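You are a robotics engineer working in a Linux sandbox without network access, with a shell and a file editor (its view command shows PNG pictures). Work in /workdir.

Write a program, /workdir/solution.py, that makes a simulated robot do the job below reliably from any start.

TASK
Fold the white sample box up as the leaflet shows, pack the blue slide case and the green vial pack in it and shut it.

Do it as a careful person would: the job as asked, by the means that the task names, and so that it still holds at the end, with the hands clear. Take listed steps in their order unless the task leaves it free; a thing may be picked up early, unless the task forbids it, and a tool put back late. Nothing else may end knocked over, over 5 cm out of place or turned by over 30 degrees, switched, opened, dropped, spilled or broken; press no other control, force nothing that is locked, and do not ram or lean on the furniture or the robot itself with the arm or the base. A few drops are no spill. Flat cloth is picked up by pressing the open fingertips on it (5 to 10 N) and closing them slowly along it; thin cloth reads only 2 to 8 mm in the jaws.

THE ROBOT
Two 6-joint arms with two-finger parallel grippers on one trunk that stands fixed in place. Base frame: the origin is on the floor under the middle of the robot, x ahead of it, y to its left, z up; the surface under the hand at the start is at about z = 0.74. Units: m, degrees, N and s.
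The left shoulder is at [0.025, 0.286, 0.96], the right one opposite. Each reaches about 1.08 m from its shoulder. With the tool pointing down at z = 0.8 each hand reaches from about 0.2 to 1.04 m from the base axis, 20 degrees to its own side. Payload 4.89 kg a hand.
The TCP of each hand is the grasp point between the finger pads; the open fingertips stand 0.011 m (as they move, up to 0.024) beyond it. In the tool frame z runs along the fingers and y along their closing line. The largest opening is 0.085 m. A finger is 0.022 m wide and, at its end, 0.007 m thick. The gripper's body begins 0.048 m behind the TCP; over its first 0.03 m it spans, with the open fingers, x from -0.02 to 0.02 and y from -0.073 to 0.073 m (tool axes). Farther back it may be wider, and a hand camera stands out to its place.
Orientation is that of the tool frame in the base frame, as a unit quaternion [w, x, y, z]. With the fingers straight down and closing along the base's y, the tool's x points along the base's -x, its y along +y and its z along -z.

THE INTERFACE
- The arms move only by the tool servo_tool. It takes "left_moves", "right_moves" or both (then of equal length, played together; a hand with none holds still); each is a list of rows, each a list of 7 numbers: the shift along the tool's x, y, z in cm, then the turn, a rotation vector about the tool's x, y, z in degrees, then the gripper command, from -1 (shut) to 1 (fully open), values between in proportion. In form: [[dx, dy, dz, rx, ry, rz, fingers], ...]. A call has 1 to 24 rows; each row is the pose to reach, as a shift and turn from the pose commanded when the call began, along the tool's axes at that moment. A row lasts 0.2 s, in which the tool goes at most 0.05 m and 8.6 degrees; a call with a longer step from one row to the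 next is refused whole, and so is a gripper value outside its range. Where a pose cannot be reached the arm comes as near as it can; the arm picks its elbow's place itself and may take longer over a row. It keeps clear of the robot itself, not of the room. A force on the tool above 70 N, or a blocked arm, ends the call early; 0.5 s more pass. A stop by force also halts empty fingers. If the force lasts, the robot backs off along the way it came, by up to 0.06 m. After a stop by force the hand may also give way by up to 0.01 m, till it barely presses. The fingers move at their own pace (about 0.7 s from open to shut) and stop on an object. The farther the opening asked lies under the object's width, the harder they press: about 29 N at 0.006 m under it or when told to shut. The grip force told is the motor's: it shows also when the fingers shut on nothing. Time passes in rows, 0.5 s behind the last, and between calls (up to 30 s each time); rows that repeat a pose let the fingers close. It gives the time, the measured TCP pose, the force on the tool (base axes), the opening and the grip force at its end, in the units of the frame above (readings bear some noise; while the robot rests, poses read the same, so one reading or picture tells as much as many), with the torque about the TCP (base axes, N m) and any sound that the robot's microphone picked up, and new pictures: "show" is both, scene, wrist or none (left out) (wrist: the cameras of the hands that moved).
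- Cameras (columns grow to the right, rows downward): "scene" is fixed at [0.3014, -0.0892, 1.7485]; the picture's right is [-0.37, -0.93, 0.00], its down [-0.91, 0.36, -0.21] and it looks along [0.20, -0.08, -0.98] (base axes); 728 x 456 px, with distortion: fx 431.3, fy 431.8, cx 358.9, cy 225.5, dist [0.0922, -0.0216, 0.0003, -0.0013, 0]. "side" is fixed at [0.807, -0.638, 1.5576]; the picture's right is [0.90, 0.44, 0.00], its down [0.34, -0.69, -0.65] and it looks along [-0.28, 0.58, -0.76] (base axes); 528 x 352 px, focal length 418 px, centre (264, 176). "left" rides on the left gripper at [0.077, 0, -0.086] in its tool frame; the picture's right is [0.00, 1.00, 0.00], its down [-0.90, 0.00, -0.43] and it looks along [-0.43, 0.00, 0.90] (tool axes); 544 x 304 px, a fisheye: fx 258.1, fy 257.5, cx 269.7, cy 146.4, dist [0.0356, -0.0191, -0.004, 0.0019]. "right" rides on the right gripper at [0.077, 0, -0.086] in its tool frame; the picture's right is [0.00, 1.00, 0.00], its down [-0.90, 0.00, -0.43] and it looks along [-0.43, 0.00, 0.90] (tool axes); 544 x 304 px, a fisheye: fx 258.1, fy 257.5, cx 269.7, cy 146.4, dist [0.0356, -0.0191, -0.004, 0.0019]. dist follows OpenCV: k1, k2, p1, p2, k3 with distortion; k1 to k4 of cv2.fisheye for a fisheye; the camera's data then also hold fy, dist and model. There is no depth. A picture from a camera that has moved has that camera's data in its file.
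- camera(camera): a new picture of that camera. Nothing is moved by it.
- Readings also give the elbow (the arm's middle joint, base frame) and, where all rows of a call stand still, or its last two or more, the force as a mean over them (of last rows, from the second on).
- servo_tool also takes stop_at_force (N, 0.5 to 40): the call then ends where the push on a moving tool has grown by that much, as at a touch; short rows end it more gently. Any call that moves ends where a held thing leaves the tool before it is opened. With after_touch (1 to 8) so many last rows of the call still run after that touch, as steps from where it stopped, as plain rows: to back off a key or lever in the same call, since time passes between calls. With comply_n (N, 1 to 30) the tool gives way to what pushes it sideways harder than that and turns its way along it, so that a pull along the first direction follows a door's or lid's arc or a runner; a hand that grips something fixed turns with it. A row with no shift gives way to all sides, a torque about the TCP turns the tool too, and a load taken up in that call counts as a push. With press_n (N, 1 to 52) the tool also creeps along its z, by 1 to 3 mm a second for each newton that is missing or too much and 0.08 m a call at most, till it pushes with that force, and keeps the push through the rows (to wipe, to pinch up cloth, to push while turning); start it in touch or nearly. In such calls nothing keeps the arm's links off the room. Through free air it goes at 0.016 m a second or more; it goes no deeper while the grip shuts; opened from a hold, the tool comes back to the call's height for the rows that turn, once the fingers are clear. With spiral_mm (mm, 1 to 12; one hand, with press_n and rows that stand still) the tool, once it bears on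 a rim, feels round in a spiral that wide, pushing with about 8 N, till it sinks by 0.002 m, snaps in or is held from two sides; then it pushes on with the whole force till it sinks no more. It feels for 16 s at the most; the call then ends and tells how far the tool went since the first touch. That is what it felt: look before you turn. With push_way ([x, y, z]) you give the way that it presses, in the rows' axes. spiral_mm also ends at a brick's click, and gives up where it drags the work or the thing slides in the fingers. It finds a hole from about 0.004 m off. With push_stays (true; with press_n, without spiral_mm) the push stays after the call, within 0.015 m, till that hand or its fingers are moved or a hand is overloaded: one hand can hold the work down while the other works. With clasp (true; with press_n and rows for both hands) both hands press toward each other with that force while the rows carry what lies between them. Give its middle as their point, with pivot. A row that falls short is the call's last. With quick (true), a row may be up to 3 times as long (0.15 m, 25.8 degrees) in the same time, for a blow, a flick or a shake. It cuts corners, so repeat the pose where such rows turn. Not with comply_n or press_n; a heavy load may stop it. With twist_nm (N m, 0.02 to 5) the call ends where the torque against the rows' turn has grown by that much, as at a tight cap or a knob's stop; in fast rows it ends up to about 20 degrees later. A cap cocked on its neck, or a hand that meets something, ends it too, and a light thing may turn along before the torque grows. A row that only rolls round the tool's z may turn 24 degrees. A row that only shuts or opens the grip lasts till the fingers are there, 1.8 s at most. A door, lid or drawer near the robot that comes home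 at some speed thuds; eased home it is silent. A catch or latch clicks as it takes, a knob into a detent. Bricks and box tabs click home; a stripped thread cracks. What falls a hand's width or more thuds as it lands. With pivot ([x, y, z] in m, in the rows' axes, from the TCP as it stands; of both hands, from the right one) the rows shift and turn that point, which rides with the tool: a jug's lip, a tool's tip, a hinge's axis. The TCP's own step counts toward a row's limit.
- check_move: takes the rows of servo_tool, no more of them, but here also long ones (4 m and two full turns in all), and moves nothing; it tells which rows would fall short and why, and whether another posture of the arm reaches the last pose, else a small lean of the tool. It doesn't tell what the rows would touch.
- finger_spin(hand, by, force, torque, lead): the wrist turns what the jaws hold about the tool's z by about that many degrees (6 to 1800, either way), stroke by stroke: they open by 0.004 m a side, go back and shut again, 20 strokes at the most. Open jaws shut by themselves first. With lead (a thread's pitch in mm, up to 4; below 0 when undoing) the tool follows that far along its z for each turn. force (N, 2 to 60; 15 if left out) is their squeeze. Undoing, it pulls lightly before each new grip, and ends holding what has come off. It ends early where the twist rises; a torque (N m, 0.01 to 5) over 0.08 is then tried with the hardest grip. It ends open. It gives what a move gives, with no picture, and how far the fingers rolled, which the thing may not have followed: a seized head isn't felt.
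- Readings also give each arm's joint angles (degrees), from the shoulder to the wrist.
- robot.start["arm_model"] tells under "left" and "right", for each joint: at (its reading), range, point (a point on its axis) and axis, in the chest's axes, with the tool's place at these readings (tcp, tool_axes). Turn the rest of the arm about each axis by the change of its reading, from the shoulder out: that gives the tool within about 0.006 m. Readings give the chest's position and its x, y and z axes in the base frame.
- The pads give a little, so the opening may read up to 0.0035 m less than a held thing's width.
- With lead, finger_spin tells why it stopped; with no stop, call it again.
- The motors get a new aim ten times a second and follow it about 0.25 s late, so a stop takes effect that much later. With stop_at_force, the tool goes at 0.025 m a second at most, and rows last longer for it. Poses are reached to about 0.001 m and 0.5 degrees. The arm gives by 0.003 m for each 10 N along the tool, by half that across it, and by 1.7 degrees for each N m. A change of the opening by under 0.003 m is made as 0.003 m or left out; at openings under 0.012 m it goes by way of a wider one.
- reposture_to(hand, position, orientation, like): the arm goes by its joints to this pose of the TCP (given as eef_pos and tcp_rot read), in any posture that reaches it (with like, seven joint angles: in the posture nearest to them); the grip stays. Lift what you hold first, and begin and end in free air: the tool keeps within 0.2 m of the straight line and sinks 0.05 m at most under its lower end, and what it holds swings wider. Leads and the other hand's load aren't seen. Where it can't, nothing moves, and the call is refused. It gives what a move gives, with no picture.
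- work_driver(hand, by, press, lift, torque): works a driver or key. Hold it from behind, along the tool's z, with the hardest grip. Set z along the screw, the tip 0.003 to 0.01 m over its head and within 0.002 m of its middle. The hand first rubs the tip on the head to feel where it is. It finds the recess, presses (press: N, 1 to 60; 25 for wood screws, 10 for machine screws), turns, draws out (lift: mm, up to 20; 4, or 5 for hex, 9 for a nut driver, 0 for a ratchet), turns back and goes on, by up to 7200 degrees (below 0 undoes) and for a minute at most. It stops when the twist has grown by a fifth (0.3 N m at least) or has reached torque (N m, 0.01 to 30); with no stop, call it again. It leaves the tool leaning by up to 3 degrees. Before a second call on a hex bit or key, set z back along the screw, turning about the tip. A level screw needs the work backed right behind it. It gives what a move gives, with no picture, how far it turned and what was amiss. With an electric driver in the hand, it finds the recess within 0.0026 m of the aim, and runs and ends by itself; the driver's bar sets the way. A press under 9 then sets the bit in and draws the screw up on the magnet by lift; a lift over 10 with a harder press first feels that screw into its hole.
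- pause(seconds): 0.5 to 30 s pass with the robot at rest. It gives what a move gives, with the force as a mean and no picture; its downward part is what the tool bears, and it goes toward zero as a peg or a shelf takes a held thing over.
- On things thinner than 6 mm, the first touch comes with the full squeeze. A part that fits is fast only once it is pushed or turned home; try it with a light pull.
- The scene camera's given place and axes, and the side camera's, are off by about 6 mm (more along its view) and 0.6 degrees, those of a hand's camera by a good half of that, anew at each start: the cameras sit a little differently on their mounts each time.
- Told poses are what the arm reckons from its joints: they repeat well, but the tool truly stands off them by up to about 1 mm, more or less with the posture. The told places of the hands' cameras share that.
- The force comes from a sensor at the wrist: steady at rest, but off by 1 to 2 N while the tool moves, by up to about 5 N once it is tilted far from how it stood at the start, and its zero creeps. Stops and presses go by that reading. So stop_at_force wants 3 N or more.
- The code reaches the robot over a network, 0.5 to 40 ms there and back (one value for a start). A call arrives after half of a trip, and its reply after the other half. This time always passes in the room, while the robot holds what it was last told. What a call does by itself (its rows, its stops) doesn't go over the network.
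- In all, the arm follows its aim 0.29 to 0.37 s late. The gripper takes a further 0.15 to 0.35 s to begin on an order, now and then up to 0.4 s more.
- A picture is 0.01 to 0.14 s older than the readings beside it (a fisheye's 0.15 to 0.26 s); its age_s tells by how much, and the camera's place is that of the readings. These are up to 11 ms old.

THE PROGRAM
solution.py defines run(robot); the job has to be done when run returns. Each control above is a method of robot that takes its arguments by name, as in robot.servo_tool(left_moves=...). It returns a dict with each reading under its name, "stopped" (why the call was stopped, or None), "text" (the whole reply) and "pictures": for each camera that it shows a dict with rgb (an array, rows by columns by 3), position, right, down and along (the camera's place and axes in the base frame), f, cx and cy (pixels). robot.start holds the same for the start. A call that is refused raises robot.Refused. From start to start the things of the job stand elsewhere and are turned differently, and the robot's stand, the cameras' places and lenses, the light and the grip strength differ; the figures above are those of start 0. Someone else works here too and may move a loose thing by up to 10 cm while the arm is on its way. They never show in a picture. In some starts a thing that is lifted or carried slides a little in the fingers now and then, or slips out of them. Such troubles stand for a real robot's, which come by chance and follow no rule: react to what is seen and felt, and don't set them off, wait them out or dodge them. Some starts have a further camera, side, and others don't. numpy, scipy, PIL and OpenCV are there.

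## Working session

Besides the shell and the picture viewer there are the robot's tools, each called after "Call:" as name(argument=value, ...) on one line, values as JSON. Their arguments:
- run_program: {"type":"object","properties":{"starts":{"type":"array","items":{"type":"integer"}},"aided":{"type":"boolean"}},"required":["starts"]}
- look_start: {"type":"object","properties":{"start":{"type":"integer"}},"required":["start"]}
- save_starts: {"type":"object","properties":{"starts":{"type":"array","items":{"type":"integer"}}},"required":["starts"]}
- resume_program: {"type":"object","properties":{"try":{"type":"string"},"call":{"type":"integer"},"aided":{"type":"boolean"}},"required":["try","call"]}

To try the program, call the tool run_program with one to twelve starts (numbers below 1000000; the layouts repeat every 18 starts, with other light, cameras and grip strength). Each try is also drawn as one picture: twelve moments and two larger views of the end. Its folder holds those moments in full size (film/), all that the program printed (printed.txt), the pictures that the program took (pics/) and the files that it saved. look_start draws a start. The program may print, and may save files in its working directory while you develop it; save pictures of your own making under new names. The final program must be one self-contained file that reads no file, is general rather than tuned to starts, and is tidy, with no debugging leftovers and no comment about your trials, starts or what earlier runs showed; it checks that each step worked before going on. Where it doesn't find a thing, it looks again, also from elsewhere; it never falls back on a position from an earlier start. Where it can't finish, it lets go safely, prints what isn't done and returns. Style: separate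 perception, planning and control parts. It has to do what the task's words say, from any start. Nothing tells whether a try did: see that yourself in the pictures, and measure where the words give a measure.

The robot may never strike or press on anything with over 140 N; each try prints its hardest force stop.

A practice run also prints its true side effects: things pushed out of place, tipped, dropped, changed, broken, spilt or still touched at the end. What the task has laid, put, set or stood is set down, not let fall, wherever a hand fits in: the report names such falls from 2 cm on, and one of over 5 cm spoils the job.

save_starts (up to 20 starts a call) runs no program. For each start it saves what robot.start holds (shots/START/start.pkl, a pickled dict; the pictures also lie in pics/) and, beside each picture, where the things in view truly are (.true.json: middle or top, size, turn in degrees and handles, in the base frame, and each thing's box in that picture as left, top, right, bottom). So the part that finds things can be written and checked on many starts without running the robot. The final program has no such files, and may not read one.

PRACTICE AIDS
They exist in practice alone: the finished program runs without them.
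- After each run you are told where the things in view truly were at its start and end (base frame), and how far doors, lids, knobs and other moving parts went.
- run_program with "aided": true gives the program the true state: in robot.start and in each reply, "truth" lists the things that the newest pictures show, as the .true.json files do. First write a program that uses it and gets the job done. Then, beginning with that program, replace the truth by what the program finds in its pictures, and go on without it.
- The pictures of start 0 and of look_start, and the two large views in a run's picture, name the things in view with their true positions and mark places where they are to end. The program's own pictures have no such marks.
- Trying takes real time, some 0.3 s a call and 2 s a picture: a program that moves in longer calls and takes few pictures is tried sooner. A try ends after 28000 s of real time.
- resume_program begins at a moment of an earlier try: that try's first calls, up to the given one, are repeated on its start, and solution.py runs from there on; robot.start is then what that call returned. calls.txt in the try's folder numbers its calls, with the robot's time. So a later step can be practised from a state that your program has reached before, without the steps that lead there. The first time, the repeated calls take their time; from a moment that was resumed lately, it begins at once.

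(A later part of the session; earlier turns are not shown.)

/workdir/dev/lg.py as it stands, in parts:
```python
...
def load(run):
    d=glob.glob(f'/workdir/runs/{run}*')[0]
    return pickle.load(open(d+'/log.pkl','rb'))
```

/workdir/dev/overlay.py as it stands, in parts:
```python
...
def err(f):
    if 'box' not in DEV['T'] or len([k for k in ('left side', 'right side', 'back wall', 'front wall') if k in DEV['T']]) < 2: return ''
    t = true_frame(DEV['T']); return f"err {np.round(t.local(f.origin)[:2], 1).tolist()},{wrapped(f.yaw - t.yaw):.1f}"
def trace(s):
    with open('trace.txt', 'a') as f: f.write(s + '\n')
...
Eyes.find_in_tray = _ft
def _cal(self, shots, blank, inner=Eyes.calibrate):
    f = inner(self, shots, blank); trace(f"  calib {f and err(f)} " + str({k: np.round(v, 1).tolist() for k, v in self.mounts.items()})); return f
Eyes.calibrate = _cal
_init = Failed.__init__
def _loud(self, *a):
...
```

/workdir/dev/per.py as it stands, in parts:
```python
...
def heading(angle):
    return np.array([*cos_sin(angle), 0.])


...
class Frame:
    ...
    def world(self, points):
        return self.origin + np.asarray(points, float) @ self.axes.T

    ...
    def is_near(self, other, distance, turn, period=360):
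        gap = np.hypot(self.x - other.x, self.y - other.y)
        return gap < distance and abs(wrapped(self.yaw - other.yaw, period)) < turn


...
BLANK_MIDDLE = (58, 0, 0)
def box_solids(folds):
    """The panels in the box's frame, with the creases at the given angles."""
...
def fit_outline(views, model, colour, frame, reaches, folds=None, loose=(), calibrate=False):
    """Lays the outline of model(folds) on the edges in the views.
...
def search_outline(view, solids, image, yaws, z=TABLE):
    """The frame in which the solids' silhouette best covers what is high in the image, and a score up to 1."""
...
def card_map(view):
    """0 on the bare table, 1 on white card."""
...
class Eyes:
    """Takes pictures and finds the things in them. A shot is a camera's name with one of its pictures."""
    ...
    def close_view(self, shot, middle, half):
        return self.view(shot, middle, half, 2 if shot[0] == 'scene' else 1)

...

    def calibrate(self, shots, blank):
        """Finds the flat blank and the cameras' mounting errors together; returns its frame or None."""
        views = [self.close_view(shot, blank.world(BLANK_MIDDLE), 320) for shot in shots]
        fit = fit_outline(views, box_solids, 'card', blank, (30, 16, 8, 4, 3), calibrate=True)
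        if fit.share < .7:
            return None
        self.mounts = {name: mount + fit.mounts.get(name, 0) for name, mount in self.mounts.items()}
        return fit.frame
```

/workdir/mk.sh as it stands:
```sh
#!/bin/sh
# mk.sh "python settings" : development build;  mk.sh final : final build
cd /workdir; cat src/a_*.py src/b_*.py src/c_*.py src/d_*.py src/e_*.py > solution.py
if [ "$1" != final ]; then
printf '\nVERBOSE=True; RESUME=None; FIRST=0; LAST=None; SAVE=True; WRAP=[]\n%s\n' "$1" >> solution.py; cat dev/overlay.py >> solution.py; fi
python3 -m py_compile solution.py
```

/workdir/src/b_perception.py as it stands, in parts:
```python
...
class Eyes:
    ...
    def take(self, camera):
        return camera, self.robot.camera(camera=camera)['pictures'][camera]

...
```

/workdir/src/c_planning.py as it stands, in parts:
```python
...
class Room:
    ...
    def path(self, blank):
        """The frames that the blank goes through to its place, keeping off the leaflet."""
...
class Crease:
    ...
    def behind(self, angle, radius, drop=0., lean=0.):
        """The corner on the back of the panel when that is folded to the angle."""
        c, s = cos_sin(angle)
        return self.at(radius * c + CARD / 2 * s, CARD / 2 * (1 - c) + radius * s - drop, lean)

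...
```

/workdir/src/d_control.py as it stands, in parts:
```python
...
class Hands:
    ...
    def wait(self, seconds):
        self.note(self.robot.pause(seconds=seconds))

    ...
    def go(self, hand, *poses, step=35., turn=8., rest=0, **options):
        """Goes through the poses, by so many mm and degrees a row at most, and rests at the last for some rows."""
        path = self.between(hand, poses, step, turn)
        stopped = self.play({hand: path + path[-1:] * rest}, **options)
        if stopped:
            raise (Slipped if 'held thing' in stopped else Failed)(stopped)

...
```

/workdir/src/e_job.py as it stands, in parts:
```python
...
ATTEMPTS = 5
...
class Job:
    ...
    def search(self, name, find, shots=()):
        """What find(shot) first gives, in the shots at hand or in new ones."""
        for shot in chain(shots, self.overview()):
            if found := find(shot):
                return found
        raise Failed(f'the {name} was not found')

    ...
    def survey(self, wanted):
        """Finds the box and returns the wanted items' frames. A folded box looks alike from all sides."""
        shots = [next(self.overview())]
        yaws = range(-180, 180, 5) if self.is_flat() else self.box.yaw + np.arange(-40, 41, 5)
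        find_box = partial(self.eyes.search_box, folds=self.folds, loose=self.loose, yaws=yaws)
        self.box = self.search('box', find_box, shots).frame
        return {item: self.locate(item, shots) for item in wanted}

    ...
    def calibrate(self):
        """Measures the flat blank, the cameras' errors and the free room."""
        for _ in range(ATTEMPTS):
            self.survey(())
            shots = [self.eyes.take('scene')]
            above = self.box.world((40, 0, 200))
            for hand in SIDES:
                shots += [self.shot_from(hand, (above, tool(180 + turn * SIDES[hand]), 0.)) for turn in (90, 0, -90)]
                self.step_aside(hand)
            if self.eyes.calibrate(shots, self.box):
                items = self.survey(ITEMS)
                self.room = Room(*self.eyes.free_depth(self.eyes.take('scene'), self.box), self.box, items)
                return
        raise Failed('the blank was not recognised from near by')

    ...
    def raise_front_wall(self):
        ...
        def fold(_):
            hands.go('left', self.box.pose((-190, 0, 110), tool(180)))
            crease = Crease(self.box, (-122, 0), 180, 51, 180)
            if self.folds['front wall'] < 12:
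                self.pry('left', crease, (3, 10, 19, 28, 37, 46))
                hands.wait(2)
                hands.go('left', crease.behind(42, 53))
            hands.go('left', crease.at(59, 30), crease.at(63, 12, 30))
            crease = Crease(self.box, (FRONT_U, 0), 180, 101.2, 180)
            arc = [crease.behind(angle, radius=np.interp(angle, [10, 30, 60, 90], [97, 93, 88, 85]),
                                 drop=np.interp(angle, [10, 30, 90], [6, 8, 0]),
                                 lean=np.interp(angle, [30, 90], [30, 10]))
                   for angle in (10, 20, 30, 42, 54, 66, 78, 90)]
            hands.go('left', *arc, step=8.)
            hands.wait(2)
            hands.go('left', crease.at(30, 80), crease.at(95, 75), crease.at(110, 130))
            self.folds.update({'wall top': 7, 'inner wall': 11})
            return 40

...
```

View /workdir/dev/v.png

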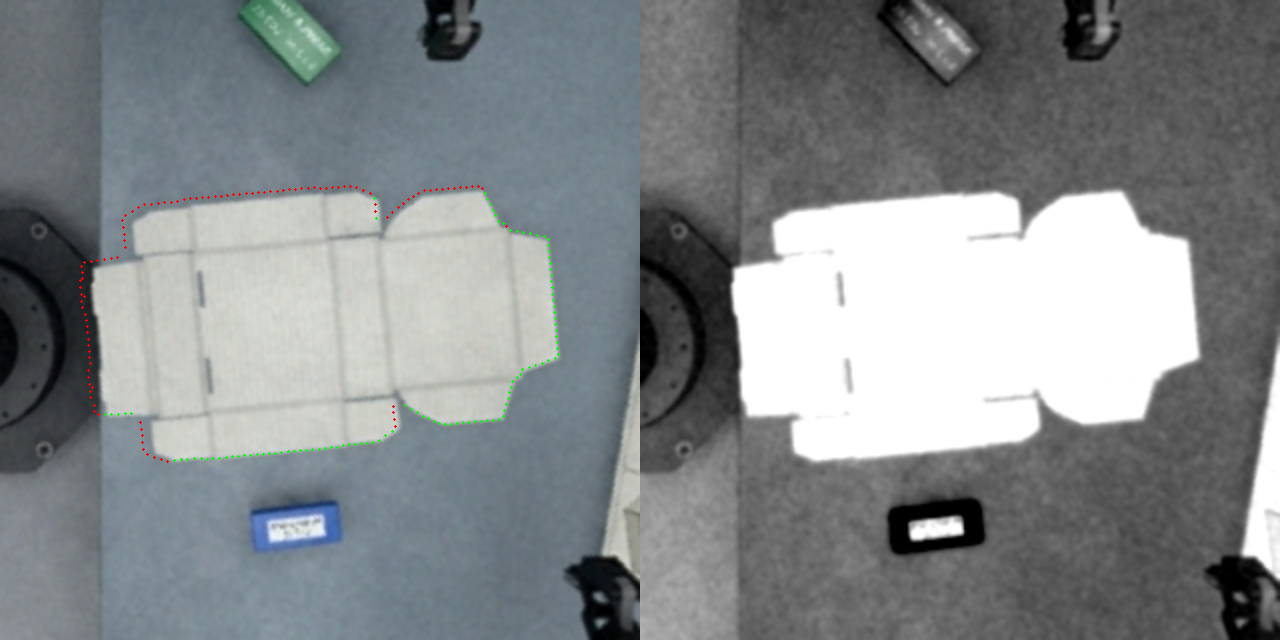

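```bash
cd /workdir; python3 - <<'EOF'
def edit(p,*pairs):
    s=open(p).read()
    for a,b in pairs:
        assert s.count(a)==1,(a,s.count(a)); s=s.replace(a,b)
    open(p,'w').write(s)
edit('src/b_perception.py',
('''    def calibrate(self, shots, blank):
        """Finds the flat blank and the cameras' mounting errors together; returns its frame or None."""
        views = [self.close_view(shot, blank.world(BLANK_MIDDLE), 320) for shot in shots]
        fit = fit_outline(views, box_solids, 'card', blank, (30, 16, 8, 4, 3), calibrate=True)
        if fit.share < .7:
            return None
        self.mounts = {name: mount + fit.mounts.get(name, 0) for name, mount in self.mounts.items()}
        return fit.frame
''','''    def search_blank(self, shot):
        """The fit of the flat blank wherever it is, or None, while the camera's error is still unknown."""
        view = self.view(shot)
        frame, score = search_outline(view, box_solids({}), card_map(view), range(-180, 180, 5))
        return self.fit_blank([shot], frame) if score > .4 else None

    def fit_blank(self, shots, guess):
        """The fit of the flat blank together with the cameras' mounting errors, or None."""
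        views = [self.close_view(shot, guess.world(BLANK_MIDDLE), 350) for shot in shots]
        fit = fit_outline(views, box_solids, 'card', guess, REACHES, calibrate=True)
        return fit if fit.share > .7 else None

    def correct_mounts(self, fit):
        self.mounts = {name: mount + fit.mounts.get(name, 0) for name, mount in self.mounts.items()}
'''))
EOF
cat src/a_*.py src/b_*.py > dev/per.py
cat > dev/t6.py <<'EOF'
import sys, pickle, copy; sys.path.insert(0,'/workdir/dev')
import per as S, numpy as np
from multiprocessing import Pool
def one(a):
    run,reaches=a; S.REACHES=reaches
    L=pickle.load(open(f'/workdir/runs/{run}/log.pkl','rb'))['log']
    shots=[(e['camera'],e['picture']) for e in L[1:8]]
    E=S.Eyes(None); ref=E.fit_blank(shots,E.search_blank(shots[0]).frame); base=E.search_blank(shots[0]).frame
    out=''
    for d in (25,35,45,55):
        for k in range(4):
            off=ref.frame.origin-base.origin+S.heading(k*90+20)*d
            p=dict(shots[0][1]); p['position']=np.array(p['position'])+off/1000+np.array([0,0,.02*(-1)**k])
            sh=[('scene',p)]+shots[1:]
            g=E.search_blank(sh[0]); f=g and E.fit_blank(sh,g.frame)
            out+='S' if not g else 'X' if not f else '.' if f.frame.is_near(ref.frame,2.5,.5) else '!'
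        out+=' '
    return f'{run} {reaches} {ref.share:.2f} {out}'
if __name__=='__main__':
    with Pool(8) as p: print('\n'.join(p.map(one,[(r,x) for x in ((30,16,8,4,3),(55,30,16,8,4,3)) for r in ('065_start106','065_start108','059_start19','059_start26')])))
EOF
nproc; time OMP_NUM_THREADS=1 python3 dev/t6.py
```

```text
2
065_start106 (30, 16, 8, 4, 3) 0.99 ..!! X.!! XXX! XXX! 
065_start108 (30, 16, 8, 4, 3) 0.97 .... .X.. .X.X .XXX 
059_start19 (30, 16, 8, 4, 3) 0.96 .... .... X.XX XXXX 
059_start26 (30, 16, 8, 4, 3) 0.96 .... .... .X.X XXXX 
065_start106 (55, 30, 16, 8, 4, 3) 0.98 ..!! ..!! ..!! ..!! 
065_start108 (55, 30, 16, 8, 4, 3) 0.97 .... .... .... .... 
059_start19 (55, 30, 16, 8, 4, 3) 0.97 .... .... .... .... 
059_start26 (55, 30, 16, 8, 4, 3) 0.96 .... .... .... .... 
real	9m16.094s
user	17m21.101s
sys	0m28.846s
```

```bash
cd /workdir; grep -m3 -E "calib|box" runs/065_start106/trace.txt; cat > dev/t7.py <<'EOF'
import sys, pickle, copy; sys.path.insert(0,'/workdir/dev')
import per as S, numpy as np
S.REACHES=(55,30,16,8,4,3)
L=pickle.load(open(f'/workdir/runs/065_start106/log.pkl','rb'))['log']
shots=[(e['camera'],e['picture']) for e in L[1:8]]
print([t for t in L[1]['truth'] if t['name'] in ('white sample box','white sample box lid flap','white sample box inner wall')])
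E=S.Eyes(None); base=E.search_blank(shots[0]).frame; ref=E.fit_blank(shots,base)
def show(t,f): print(t,np.round([f.frame.x,f.frame.y,f.frame.yaw],2),round(f.share,2),{k:np.round(v,1).tolist() for k,v in f.mounts.items()})
show('ref',ref); show('hands',E.fit_blank(shots[1:],base))
for k in (0,2):
    off=ref.frame.origin-base.origin+S.heading(k*90+20)*25
    p=dict(shots[0][1]); p['position']=np.array(p['position'])+off/1000+np.array([0,0,.02*(-1)**k])
    sh=[('scene',p)]+shots[1:]; show(k,E.fit_blank(sh,E.search_blank(sh[0]).frame))
EOF
time python3 dev/t7.py | cut -c1-700
```

```text
  box scene share 0.99  at 435,3,-89 
  calib  {'scene': [0.1, 0.0, -0.9, -0.5, -0.6, 0.8], 'left': [2.0, 5.4, 3.9, 0.4, 0.3, 0.8], 'right': [-0.2, -0.4, 2.0, 0.0, -0.1, -0.1]}
  box scene share 1.00  at 436,20,-89 
[{'name': 'white sample box', 'centre': [0.435, 0.02, 0.741], 'size': [0.163, 0.143, 0.003], 'yaw': -179.0, 'tilt': 0, 'foot_top_z': [0.74, 0.743]}, {'name': 'white sample box lid flap', 'centre': [0.44, -0.252, 0.741], 'handles': [[0.44, -0.265, 0.741]], 'moves': 'turns', 'axis': [-1.0, -0.02, 0.0], 'pivot': [0.44, -0.233, 0.741], 'now': 0.0, 'shut_open': [90.0, 0.0]}, {'name': 'white sample box inner wall', 'centre': [0.431, 0.17, 0.741], 'handles': [[0.431, 0.185, 0.741]], 'moves': 'turns', 'axis': [1.0, 0.02, 0.0], 'pivot': [0.432, 0.146, 0.741], 'now': 0.0, 'shut_open': [90.0, 0.0]}]
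ref [435.85  20.16 -89.42] 0.98 {'left': [2.0, 5.6, 3.9, 0.4, 0.3, 0.8], 'right': [-0.2, -0.3, 2.0, 0.0, -0.1, -0.1], 'scene': [0.1, 0.0, -0.9, -0.5, -0.6, 0.8]}
hands [435.9   20.16 -89.48] 0.98 {'left': [2.1, 5.6, 3.9, 0.4, 0.2, 0.9], 'right': [-0.2, -0.3, 2.0, 0.0, -0.2, -0.1]}
0 [435.88  20.15 -89.44] 0.98 {'left': [2.2, 5.8, 4.0, 0.5, 0.2, 0.8], 'right': [-0.2, -0.3, 2.0, 0.0, -0.2, -0.1], 'scene': [15.8, 8.6, 13.8, -0.9, -0.5, 0.7]}
2 [435.19  20.13 -88.76] 0.98 {'left': [1.2, 5.4, 3.9, 0.4, 0.5, 0.2], 'right': [-1.0, -0.3, 2.0, 0.0, 0.1, -0.7], 'scene': [-21.7, -1.0, 22.1, -0.4, -0.9, 0.2]}
real	0m26.036s
user	0m34.575s
sys	0m1.299s
```

```bash
cd /workdir; python3 - <<'EOF'
def edit(p,*pairs):
    s=open(p).read()
    for a,b in pairs:
        assert s.count(a)==1,(a,s.count(a)); s=s.replace(a,b)
    open(p,'w').write(s)
edit('src/b_perception.py',('guess, REACHES, cal','guess, (55, 30, 16, 8, 4, 3), cal'))
edit('src/e_job.py',
('''        """Measures the flat blank, the cameras' errors and the free room."""
        for _ in range(ATTEMPTS):
            self.survey(())
            shots = [self.eyes.take('scene')]
            above = self.box.world((40, 0, 200))
''','''        """Measures the cameras' errors on the flat blank, which has to lie still for that, and then the free room."""
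        for _ in range(ATTEMPTS):
            blank = self.search('blank', self.eyes.search_blank).frame
            shots = [self.eyes.take('scene')]
            above = blank.world((40, 0, 200))
'''),
('''            if self.eyes.calibrate(shots, self.box):
''','''            fit = self.eyes.fit_blank(shots, blank)
            if fit and self.search('blank', self.eyes.search_blank).frame.is_near(blank, 8, 2):
                self.eyes.correct_mounts(fit)
'''),
('''(3, 10, 19, 28, 37, 46))
                hands.wait(2)
                hands.go('left', crease.behind(42, 53))
''','''(3, 10, 19, 28, 37, 45, 52))
                hands.wait(2)
                hands.go('left', crease.behind(46, 53))
'''))
edit('dev/overlay.py',
('''def _cal(self, shots, blank, inner=Eyes.calibrate):
    f = inner(self, shots, blank); trace(f"  calib {f and err(f)} " + str({k: np.round(v, 1).tolist() for k, v in self.mounts.items()})); return f
Eyes.calibrate = _cal
''','''def _cal(self, shots, blank, inner=Eyes.fit_blank):
    f = inner(self, shots, blank); trace(f"  calib {len(shots)} " + (f"{f.share:.2f} {f.frame.x:.1f},{f.frame.y:.1f},{f.frame.yaw:.1f} " + str({k: np.round(v, 1).tolist() for k, v in f.mounts.items()}) if f else 'None')); return f
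Eyes.fit_blank = _cal
'''))
EOF
awk 'length>120 {print FILENAME": "FNR}' src/*.py; ./mk.sh "FIRST=8; RESUME='065_start106'"
```

```text
(no output)
```

Call:
resume_program(try="060_start106", call=265, aided=true)

```text
start 106: the program ran to its end; ended at 687 s after 88 calls; force stops 0; side effects: none; picture: runs/067_start106/film.png
truly, at the start (base frame, m): white sample box middle [0.435, 0.02, 0.741], turned -179.0 degrees; blue slide case middle [0.359, 0.304, 0.749], turned -116.0 degrees; white sample box inside top [0.435, 0.018, 0.743], turned -179.0 degrees; green vial pack middle [0.33, -0.343, 0.749], turned -102.0 degrees; white sample box left lid wing middle [0.534, -0.167, 0.741], turned to 0.0 degrees (shut 90.0, open 0.0); white sample box left back ear middle [0.542, -0.073, 0.741], turned to 0.0 degrees (shut 90.0, open 0.0); white sample box lid middle [0.438, -0.166, 0.741], turned to 0.0 degrees (shut 90.0, open 0.0); box leaflet middle [0.799, 0.065, 0.873], turned -76.0 degrees; white sample box lid flap middle [0.44, -0.252, 0.741], turned to 0.0 degrees (shut 90.0, open 0.0); white sample box back wall middle [0.437, -0.076, 0.741], turned to -0.0 degrees (shut 90.0, open 0.0); white sample box left front ear middle [0.538, 0.119, 0.741], turned to -0.0 degrees (shut 90.0, open 0.0); white sample box left side middle [0.54, 0.022, 0.741], turned to -0.0 degrees (shut 90.0, open 0.0); white sample box inner wall middle [0.431, 0.17, 0.741], turned to 0.0 degrees (shut 90.0, open 0.0); white sample box right lid wing middle [0.343, -0.171, 0.741], turned to 0.0 degrees (shut 90.0, open 0.0); white sample box wall top middle [0.432, 0.143, 0.741], turned to -0.0 degrees (shut 90.0, open 0.0); white sample box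 front wall middle [0.433, 0.116, 0.741], turned to -0.0 degrees (shut 90.0, open 0.0)
truly, at the end (base frame, m): white sample box middle [0.442, 0.026, 0.741], turned 180.0 degrees; blue slide case middle [0.407, 0.021, 0.752], turned -90.0 degrees; white sample box inside top [0.442, 0.024, 0.743], turned 180.0 degrees; green vial pack middle [0.468, 0.022, 0.752], turned -91.0 degrees
truly, parts that move: white sample box left lid wing turns from 90 (shut) to 0 (open) degrees: 0 at the start, 0 to 87.7 on the way, 87.7 at the end; white sample box left back ear turns from 90 (shut) to 0 (open) degrees: 0 at the start, 0 to 95.5 on the way, 89.4 at the end; white sample box lid turns from 90 (shut) to 0 (open) degrees: 0 at the start, 0 to 92.7 on the way, 92.7 at the end; white sample box lid flap turns from 90 (shut) to 0 (open) degrees: 0 at the start, 0 to 102.2 on the way, 86.9 at the end; white sample box back wall turns from 90 (shut) to 0 (open) degrees: -0 at the start, -0 to 90.7 on the way, 87.3 at the end; white sample box left front ear turns from 90 (shut) to 0 (open) degrees: -0 at the start, -0 to -0 on the way, -0 at the end; white sample box left side turns from 90 (shut) to 0 (open) degrees: -0 at the start, -0 to 89.5 on the way, 89.5 at the end; white sample box inner wall turns from 90 (shut) to 0 (open) degrees: 0 at the start, 0 to 86.1 on the way, 86.1 at the end
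632s c61 == 8 Ls=90 Rs=90 Lbe=95 Rbe=94 fw=89 wt=93 iw=86 bw=38 lid=14 Lw=87 Rw=90 flap=51 box[-1, -2],1
687s c88 == 9  box[-2, -2],0
687s c88 DONE  box[-2, -2],0
```

```bash
cd /workdir; cat mk.sh; wc -l src/*.py; ls runs | tail -5
```

```text
#!/bin/sh
# mk.sh "python settings" : development build;  mk.sh final : final build
cd /workdir; cat src/a_*.py src/b_*.py src/c_*.py src/d_*.py src/e_*.py > solution.py
if [ "$1" != final ]; then
printf '\nVERBOSE=True; RESUME=None; FIRST=0; LAST=None; SAVE=True; WRAP=[]\n%s\n' "$1" >> solution.py; cat dev/overlay.py >> solution.py; fi
python3 -m py_compile solution.py
  170 src/a_geometry.py
  329 src/b_perception.py
  208 src/c_planning.py
  162 src/d_control.py
  572 src/e_job.py
 1441 total
064_start19
064_start30
065_start106
065_start108
067_start106
```

```bash
cd /workdir; cat src/a_geometry.py src/b_perception.py
```

```text
"""Folds the white sample box, packs the slide case and the vial pack in it and shuts it.

Lengths are in mm, angles in degrees, forces in N. In the box's own frame u points from the
middle of the base toward the lid, v to the left of that and z up from the table.
"""
from contextlib import suppress
from dataclasses import dataclass
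from functools import partial
from itertools import chain

import cv2
import numpy as np
from scipy.optimize import least_squares
from scipy.spatial.transform import Rotation

# ----------------------------------------------------------------------------- geometry

UP = np.array([0., 0., 1.])
TABLE = 740.
CARD = 3.
RIM = 50.    # the height of the tray's walls
REST_SHARE = .57    # of the angle that a crease was held at
FRONT_U, BACK_U, LID_U, FLAP_U = -71.8, 71.6, 119.5, 252.6    # the creases across the blank
SIDE_V, WING_V = 81.4, 77.1    # and those along it
SIDES = {'left': 1, 'right': -1}
FINGER_HALF = 11.    # half a finger's width
WIDE = 85.    # the largest opening


class Failed(Exception):
    """A step did not work."""


def cos_sin(angle):
    return np.array([np.cos(np.radians(angle)), np.sin(np.radians(angle))])


def heading(angle):
    return np.array([*cos_sin(angle), 0.])


def turned(axis, angle):
    return cv2.Rodrigues(np.radians(np.asarray(axis, float) * angle))[0]


def wrapped(angle, period=360):
    return (angle + period / 2) % period - period / 2


def finger_reach(opening):
    """How far the fingertips stand beyond the tool's centre point."""
    return np.sqrt(57.15 ** 2 - (opening / 2 - 5.5) ** 2) - 33.2


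@dataclass
class Frame:
    """Where a thing lies: its middle, its direction, the height of its underside and its slope."""
    x: float
    y: float
    yaw: float
    z: float = TABLE
    slope: float = 0.

    @property
    def origin(self):
        return np.array([self.x, self.y, self.z])

    @property
    def axes(self):
        return turned(UP, self.yaw) @ turned((0, -1, 0), self.slope)

    def world(self, points):
        return self.origin + np.asarray(points, float) @ self.axes.T

    def local(self, points):
        return (np.asarray(points, float) - self.origin) @ self.axes

    def pose(self, point, axes, opening=0.):
        return self.world(point), self.axes @ axes, opening

    def moved(self, u, v, turn=0., rise=0.):
        x, y, z = self.world((u, v, rise))
        return Frame(x, y, self.yaw + turn, z)

    def folded(self, u, angle):
        """The frame in which what lies beyond the crease at u keeps its coordinates when it is folded up."""
        crease, slope = (u, 0, CARD / 2), self.slope + angle
        x, y, z = self.world(crease) - Frame(0, 0, self.yaw, 0, slope).world(crease)
        return Frame(x, y, self.yaw, z, slope)

    def is_near(self, other, distance, turn, period=360):
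        gap = np.hypot(self.x - other.x, self.y - other.y)
        return gap < distance and abs(wrapped(self.yaw - other.yaw, period)) < turn


def prism(outline, height):
    """The lower and the upper ring of corners of a flat convex solid."""
    return np.array([[(*corner, z) for corner in outline] for z in (0., height)])


def strip(near, near_half, far, far_half):
    return [(near, -near_half), (far, -far_half), (far, far_half), (near, near_half)]


def blank_panels():
    """The die cut: for each panel its parent, a point of its crease, its way out and its outline."""
    panels = {
        'base': (None, (0, 0), 0, strip(FRONT_U, SIDE_V, BACK_U, SIDE_V)),
        'front wall': ('base', (FRONT_U, 0), 180, strip(FRONT_U, 82.5, -119.8, 82.5)),
        'wall top': ('front wall', (-119.8, 0), 180, strip(-119.8, 79, -126.3, 79)),
        'inner wall': ('wall top', (-126.3, 0), 180, strip(-126.3, 78.5, -173, 76)),
        'back wall': ('base', (BACK_U, 0), 0, strip(BACK_U, 80, LID_U, 80)),
        'lid': ('back wall', (LID_U, 0), 0, strip(LID_U, WING_V, FLAP_U, WING_V)),
        'flap': ('lid', (FLAP_U, 0), 0, strip(FLAP_U, 70.5, 292.5, 60.5)),
    }
    left_half = {
        'side': ('base', (0, SIDE_V), 90, [(-68.3, SIDE_V), (68.1, SIDE_V), (68.1, 130), (-68.3, 130)]),
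        'front ear': ('side', (-68.3, 0), 180, [(-68.3, 84), (-68.3, 128.3), (-108, 128.3), (-128, 118), (-128, 84)]),
        'back ear': ('side', (68.1, 0), 0, [(68.1, 84), (68.1, 128.3), (104, 128.3), (124, 117.5), (124, 84)]),
        'wing': ('lid', (0, WING_V), 90, [(126, WING_V), (133, 92), (150, 105), (171, 117), (231, 117), (246, WING_V)]),
        'tab': ('inner wall', (-173, 0), 180, [(-173, 28), (-173, 62), (-175.8, 62), (-175.8, 28)]),
    }
    for side, sign in SIDES.items():
        for name, (parent, (u, v), out, outline) in left_half.items():
            parent = f'{side} {parent}' if parent in left_half else parent
            panels[f'{side} {name}'] = (parent, (u, sign * v), sign * out, [(a, sign * b) for a, b in outline])
    return panels


PANELS = blank_panels()
BLANK_MIDDLE = (58, 0, 0)


def box_solids(folds):
    """The panels in the box's frame, with the creases at the given angles."""
    solids, places = {}, {None: (np.eye(3), np.zeros(3))}
    for name, (parent, crease, out, outline) in PANELS.items():
        axes, shift = places[parent]
        crease, fold = np.array([*crease, CARD / 2]), turned(heading(out - 90), folds.get(name, 0))
        axes, shift = places[name] = axes @ fold, shift + axes @ (crease - fold @ crease)
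        solids[name] = shift + prism(outline, CARD) @ axes.T
    return solids


def corners_of(solids):
    return np.vstack([corners.reshape(-1, 3) for corners in solids.values()])


def footprint(solids, frame):
    """The corners of the solids, seen from above."""
    return frame.world(corners_of(solids))[:, :2]


@dataclass(frozen=True)
class Item:
    name: str
    colour: str
    length: float
    width: float
    height: float
    packed_v: float

    @property
    def solids(self):
        outline = strip(-self.length / 2, self.width / 2, self.length / 2, self.width / 2)
        return {self.name: prism(outline, self.height)}


ITEMS = (Item('blue slide case', 'blue', 89, 39, 18, -34), Item('green vial pack', 'green', 100, 50, 18, 26))


# ----------------------------------------------------------------------------- perception

TONES = {'card': (3.5, 0., -2.9), 'blue': (0., -3., 3.), 'green': (-3., 6., -3.)}


def pixels_of(picture, rays):
    """Pixel coordinates of rays that are given in the camera's own axes."""
    x, y, z = np.moveaxis(rays, -1, 0)
    dist = picture.get('dist')
    if picture.get('model') == 'fisheye':
        radius = np.maximum(np.hypot(x, y), 1e-9)
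        angle = np.minimum(np.arctan2(radius, z), 1.4)
        scale = angle * np.polyval([*dist[::-1], 1], angle ** 2) / radius
        a, b = x * scale, y * scale
    else:
        a, b = np.clip([x / np.maximum(z, 1e-9), y / np.maximum(z, 1e-9)], -1.2, 1.2)
        if dist is not None:
            k1, k2, p1, p2, k3 = dist
            r2 = a * a + b * b
            scale = np.polyval([k3, k2, k1, 1], r2)
            a, b = (a * scale + 2 * p1 * a * b + p2 * (r2 + 2 * a * a),
                    b * scale + 2 * p2 * a * b + p1 * (r2 + 2 * b * b))
    columns = picture['cx'] + picture['f'] * a
    rows = picture['cy'] + picture.get('fy', picture['f']) * b
    return columns.astype(np.float32), rows.astype(np.float32)


class View:
    """A picture redrawn as a map of a level plane; columns run along x, rows along y.

    A mount is a camera's error: a shift and a rotation vector, both in its own axes.
    """

    def __init__(self, name, picture, mount, middle, half, cell):
        self.name, self.cell, self.level = name, cell, middle[2]
        axes = np.column_stack([picture['right'], picture['down'], picture['along']])
        self.eye = np.asarray(picture['position']) * 1000 + axes @ mount[:3]
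        self.axes = axes @ turned(mount[3:], 1)
        self.corner = np.asarray(middle[:2], float) - half
        steps = np.arange(0, 2 * half, cell)
        self.x, self.y = np.meshgrid(self.corner[0] + steps, self.corner[1] + steps)
        rays = (np.dstack([self.x, self.y, np.full_like(self.x, self.level)]) - self.eye) @ self.axes
        self.rgb = cv2.remap(picture['rgb'].astype(np.float32), *pixels_of(picture, rays), cv2.INTER_LINEAR)
        gripper_level = .35 * np.median(picture['rgb'].max(-1))
        self.seen = cv2.erode((self.rgb.max(-1) > gripper_level).astype(np.uint8), np.ones((3, 3))) > 0
        self.glare = self.rgb.min(-1) > 242

    def tone(self, colour):
        """How much each cell looks like card, or like the blue or the green item."""
        usual = np.median(self.rgb[self.seen], 0) if self.seen.any() else 1.
        return cv2.GaussianBlur((self.rgb / usual - 1) @ np.float32(TONES[colour]), (3, 3), .6)

    def project(self, points, mount=np.zeros(6)):
        """Where points in space appear on the map."""
        rays = ((points - self.eye) @ self.axes - mount[:3]) @ turned(mount[3:], 1) @ self.axes.T
        return self.eye[:2] + rays[..., :2] * (self.level - self.eye[2]) / rays[..., 2:]

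    def sample(self, image, places):
        cells = ((places - self.corner) / self.cell).astype(np.float32).reshape(len(places), -1, 2)
        return cv2.remap(image.astype(np.float32), cells, None, cv2.INTER_LINEAR).reshape(places.shape[:-1])

    def silhouette(self, solids, frame, mount=np.zeros(6)):
        mask = np.zeros(self.x.shape, np.uint8)
        for corners in solids.values():
            cells = (self.project(frame.world(corners.reshape(-1, 3)), mount) - self.corner) / self.cell
            cv2.fillConvexPoly(mask, cv2.convexHull(np.round(cells * 16).astype(np.int32)), 1, shift=4)
        return mask

    def outline(self, solids, frame, mount):
        """Points of the solids' edges that lie on their silhouette.

        Returns them as mixes of the solids' corners, their places on the map and their outward normals.
        """
        flat = self.project(frame.world(corners_of(solids)), mount)
        pick = np.eye(len(flat))
        mixes, normals, first = [], [], 0
        for corners in solids.values():
            rings = first + np.arange(corners.size // 3).reshape(2, -1)
            first += rings.size
            for ring, other in (rings, rings[::-1]):
                for start, end, opposite in zip(np.roll(ring, 1), ring, other):
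                    along = flat[end] - flat[start]
                    normal = np.array([along[1], -along[0]]) / max(np.linalg.norm(along), 1e-9)
                    normal *= np.sign(normal @ (flat[end] - flat[ring].mean(0)))
                    count = int(min(np.linalg.norm(along), 300) / 6)
                    if normal @ (flat[end] - flat[opposite]) >= 0:
                        mixes += [pick[start] + (pick[end] - pick[start]) * (k + .5) / count for k in range(count)]
                        normals += [normal] * count
        mixes, normals = np.array(mixes), np.array(normals)
        places = self.project(frame.world(mixes @ corners_of(solids)), mount)
        outside = places[:, None] + normals[:, None] * (self.cell * 2 + np.array([0., 2., 4.]))[:, None]
        free = self.sample(self.silhouette(solids, frame, mount), outside).max(1) < .1
        return mixes[free], places[free], normals[free]

    def edges(self, image, places, normals, reach):
        """For each place, the distance along its normal to the best step down in the image, and its height."""
        span = 3
        offsets = np.arange(-reach - span * self.cell, reach + (span + .5) * self.cell, self.cell)
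        lines = places[:, None] + normals[:, None] * offsets[:, None]
        kernel = np.array([[.5, .8, 1, 0, -1, -.8, -.5]]) / 2.3
        steps = cv2.filter2D(self.sample(image, lines), -1, kernel)[:, span:-span]
        steps *= cv2.erode(self.sample(self.seen, lines), np.ones((1, 2 * span + 1)))[:, span:-span] > .99
        best = np.argmax(steps[:, 1:-1], 1) + 1
        before, peak, after = (steps[np.arange(len(best)), best + k] for k in (-1, 0, 1))
        shift = np.clip((after - before) / np.maximum(2 * (2 * peak - before - after), 1e-6), -1, 1)
        return offsets[span + best] + shift * self.cell, peak * (peak >= np.maximum(before, after))


@dataclass
class Fit:
    """A model laid on pictures; share is the part of its visible outline that met an edge."""
    frame: Frame
    folds: dict
    mounts: dict
    share: float = 0.


def fit_outline(views, model, colour, frame, reaches, folds=None, loose=(), calibrate=False):
    """Lays the outline of model(folds) on the edges in the views.

    The frame is adjusted, the loose creases' angles too and, to calibrate, the cameras' mounts.
    """
    names, folds = sorted({view.name for view in views}), folds or {}
    images = [view.tone(colour) for view in views]
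    spread = np.array([4.] * len(loose) + [4, 4, 4, .4, .4, .4] * len(names) * calibrate)

    def unpack(values):
        bends, errors = np.split(values[3:], [len(loose)])
        mounts = errors.reshape(-1, 6) if calibrate else np.zeros((len(names), 6))
        bent = {panel: folds.get(panel, 0) + bend for panel, bend in zip(loose, np.clip(bends, -12, 12))}
        return Fit(Frame(*values[:3], frame.z), {**folds, **bent}, dict(zip(names, mounts)))

    def misses(values):
        fit = unpack(values)
        corners = fit.frame.world(corners_of(model(fit.folds)))
        gaps = [np.sum((view.project(mixes @ corners, fit.mounts[view.name]) - edges) * normals, 1) / view.cell
                for view, mixes, edges, normals in matches]
        return np.concatenate([*gaps, values[3:] / spread])

    values = np.concatenate([[frame.x, frame.y, frame.yaw], spread * 0])
    for reach in reaches:
        fit, matches, visible = unpack(values), [], 0
        for view, image in zip(views, images):
            mixes, places, normals = view.outline(model(fit.folds), fit.frame, fit.mounts[view.name])
            if len(mixes):
                offsets, heights = view.edges(image, places, normals, max(reach, 2 * view.cell))
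                good = heights > .15
                visible += np.sum(good | (view.sample(view.seen & ~view.glare, places + normals * 4) > .99))
                matches.append((view, mixes[good], (places + normals * offsets[:, None])[good], normals[good]))
        count = sum(len(match[1]) for match in matches)
        if count < 12:
            return fit
        scale = max(reach / 4 / views[0].cell, .7)
        values = least_squares(misses, values, loss='cauchy', f_scale=scale, x_scale='jac', max_nfev=25).x
    fit = unpack(values)
    fit.share = np.sum(np.abs(misses(values)[:count]) < 2) / max(visible, 20)
    return fit


def read_folds(view, frame, folds, loose):
    """The folds, with the loose creases at the angles whose silhouettes agree best with the view."""
    card = (2 * card_map(view) - 1) * view.seen * view.cell ** 2

    def agreement(angles):
        change = sum(abs(angles[panel] - folds[panel]) for panel in loose)
        return np.sum(view.silhouette(box_solids(angles), frame) * card) - 5 * change

    best = folds
    for panel in [*loose] * 2:
        best = max(({**best, panel: angle} for angle in (folds[panel], *range(0, 95, 6))), key=agreement)
    return best


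def search_outline(view, solids, image, yaws, z=TABLE):
    """The frame in which the solids' silhouette best covers what is high in the image, and a score up to 1."""
    best, near = (-1., None), (view.x.mean(), view.y.mean())
    ring = np.ones((2 * int(12 / view.cell) + 1,) * 2)
    for yaw in yaws:
        mask = view.silhouette(solids, Frame(near[0], near[1], yaw, z))
        rim = cv2.dilate(mask, ring) - mask
        column, row, width, height = cv2.boundingRect(rim)
        template = (mask / mask.sum() - rim / rim.sum())[row:row + height, column:column + width]
        scores = cv2.matchTemplate(image.astype(np.float32), template.astype(np.float32), cv2.TM_CCORR)
        _, score, _, (found_column, found_row) = cv2.minMaxLoc(scores)
        if score > best[0]:
            shift = np.array([found_column - column, found_row - row]) * view.cell
            best = score, Frame(near[0] + shift[0], near[1] + shift[1], yaw, z)
    return best[1], best[0]


def card_map(view):
    """0 on the bare table, 1 on white card."""
    middle = view.seen & (np.abs(view.x - 550) < 300) & (np.abs(view.y) < 480)
    if not middle.any():
        return np.zeros(view.x.shape)
    tone = view.tone('card')
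    table, card = np.percentile(tone[middle], [35, 96])
    return np.clip((tone - table) / max(card - table, .3) * 1.6 - .15, 0, 1) * view.seen


def item_map(view, item):
    """0 on the table and on card, 1 on the item with its label filled in."""
    strong = np.clip(view.tone(item.colour) * 2.5 - .5, 0, 1) * view.seen
    size = 2 * int(16 / view.cell) + 1
    disc = cv2.getStructuringElement(cv2.MORPH_ELLIPSE, (size, size))
    return cv2.morphologyEx(cv2.blur(strong, (3, 3)), cv2.MORPH_CLOSE, disc)


def blank_area(view, blank):
    return cv2.dilate(view.silhouette(box_solids({}), blank), np.ones((9, 9))) > 0


def table_near_edge(view, blank):
    """The x of the long edge that crosses the map between the robot and the blank."""
    smooth = cv2.GaussianBlur(view.rgb, (0, 0), 1.)
    change = np.linalg.norm(np.roll(smooth, 2, 1) - np.roll(smooth, -2, 1), axis=2)
    change[blank_area(view, blank) | (np.abs(view.y) > 450)] = np.nan
    strength, x = np.nanpercentile(change, 35, axis=0), view.x[0]
    middle = blank.world(BLANK_MIDDLE)[0]
    plain = np.median(strength[np.abs(x - middle) < 100])
    edges = x[(strength > 2.5 * plain) & (x < middle - 100) & (x > 150)]
    return edges.max() if len(edges) else footprint(box_solids({}), blank)[:, 0].min()


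def leaflet_near_edge(view, blank):
    """The smallest x of the large white board that stands behind the blank."""
    white = (card_map(view) > .6) & ~blank_area(view, blank) & (view.x > blank.x) & (np.abs(view.y) < 480)
    white = cv2.morphologyEx(white.astype(np.uint8), cv2.MORPH_CLOSE, np.ones((3, 3)))
    _, _, blobs, _ = cv2.connectedComponentsWithStats(cv2.morphologyEx(white, cv2.MORPH_OPEN, np.ones((3, 3))))
    boards = [view.x[0, left] for left, _, width, _, area in blobs[1:]
              if area * view.cell ** 2 > 6000 and view.x[0, left + width - 1] > 750]
    return min(boards, default=footprint(box_solids({}), blank)[:, 0].max() + 80)


class Eyes:
    """Takes pictures and finds the things in them. A shot is a camera's name with one of its pictures."""

    def __init__(self, robot):
        self.robot = robot
        self.mounts = {name: np.zeros(6) for name in ('scene', 'left', 'right')}

    def take(self, camera):
        return camera, self.robot.camera(camera=camera)['pictures'][camera]

    def view(self, shot, middle=(550, 0, TABLE), half=720, cell=4):
        return View(*shot, self.mounts[shot[0]], middle, half, cell)

    def close_view(self, shot, middle, half):
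        return self.view(shot, middle, half, 2 if shot[0] == 'scene' else 1)

    def free_depth(self, shot, blank):
        """How far the free surface goes toward the robot and away from it."""
        view = self.view(shot)
        return table_near_edge(view, blank), leaflet_near_edge(view, blank)

    def search_box(self, shot, folds, loose, yaws):
        """The fit of the box wherever it is, or None."""
        view = self.view(shot)
        frame, score = search_outline(view, box_solids(folds), card_map(view), yaws)
        return self.find_box(shot, frame, folds, loose) if score > .4 else None

    def find_box(self, shot, guess, folds, loose):
        """The fit of the box, given about where it is and how it is folded, or None."""
        middle = guess.world(BLANK_MIDDLE)
        coarse, fine = self.view(shot, middle, 320, 2), self.close_view(shot, middle, 320)

        def fit_from(start):
            rough = read_folds(coarse, start, folds, loose)
            return fit_outline([fine], box_solids, 'card', start, (16, 8, 3), rough, loose)

        fit = fit_from(guess)
        for u, v in ((0, -14), (0, 14), (-14, 0), (14, 0)):
            if fit.share < .72 and (other := fit_from(guess.moved(u, v))).share > fit.share + .08:
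                fit = other
        if fit.share > .55 and not fit.frame.is_near(guess, 6, 2):
            fit = fit_from(fit.frame)
        return fit if fit.share > .55 else None

    def find_item(self, item, shot, near=None, held=False):
        """The frame of an item that lies flat, anywhere or near a frame, or None. A held one may have sunk."""
        z = near.z if near else TABLE
        top = z + item.height
        view = self.view(shot, (near.x, near.y, top), 200, 2) if near else self.view(shot, (550, 0, top))
        frame, score = search_outline(view, item.solids, item_map(view, item), range(0, 180, 10), z)
        if score < .5:
            return None

        def model(slack):
            return {name: corners - UP * slack['sunk'] for name, corners in item.solids.items()}

        fine = self.close_view(shot, (frame.x, frame.y, top), 150)
        fit = fit_outline([fine], model, item.colour, frame, (10, 5, 3), {'sunk': 0.}, ['sunk'] if held else [])
        return fit.frame.moved(0, 0, rise=-fit.folds['sunk']) if fit.share > .45 else None

    def find_in_tray(self, item, shot, box):
        """The outline of the item, however it lies, if all of it is seen through the tray's opening; or None."""
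        view = self.view(shot, box.world((0, 0, RIM)), 130, 2)
        mask = (item_map(view, item) > .5).astype(np.uint8)
        for patch in cv2.findContours(mask, cv2.RETR_EXTERNAL, cv2.CHAIN_APPROX_SIMPLE)[0]:
            outline = view.corner + patch[:, 0] * view.cell
            u, v, _ = box.local(np.insert(outline, 2, view.level, axis=1)).T
            within_rim = -66 < u.min() and u.max() < BACK_U and np.abs(v).max() < SIDE_V
            if within_rim and cv2.contourArea(patch) * view.cell ** 2 > 700:
                return outline
        return None

    def lid_is_flush(self, shot, box):
        """Whether a dark slit shows between the bright tops of lid and front wall; a lid that is ajar hides it."""
        view = self.close_view(shot, box.world((0, 0, RIM)), 130)
        places = box.world([[(u, v, RIM) for v in range(-60, 61, 4)] for u in range(-90, -38)])[..., :2]
        brightness = np.percentile(view.sample(view.rgb.sum(2), places), 75, axis=1).astype(np.float32)[None]
        beside = cv2.morphologyEx(brightness, cv2.MORPH_CLOSE, np.ones((1, 11)))
        return np.any((brightness < .8 * beside) & (beside > .8 * brightness.max()))

    def search_blank(self, shot):
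        """The fit of the flat blank wherever it is, or None, while the camera's error is still unknown."""
        view = self.view(shot)
        frame, score = search_outline(view, box_solids({}), card_map(view), range(-180, 180, 5))
        return self.fit_blank([shot], frame) if score > .4 else None

    def fit_blank(self, shots, guess):
        """The fit of the flat blank together with the cameras' mounting errors, or None."""
        views = [self.close_view(shot, guess.world(BLANK_MIDDLE), 350) for shot in shots]
        fit = fit_outline(views, box_solids, 'card', guess, (55, 30, 16, 8, 4, 3), calibrate=True)
        return fit if fit.share > .7 else None

    def correct_mounts(self, fit):
        self.mounts = {name: mount + fit.mounts.get(name, 0) for name, mount in self.mounts.items()}
```

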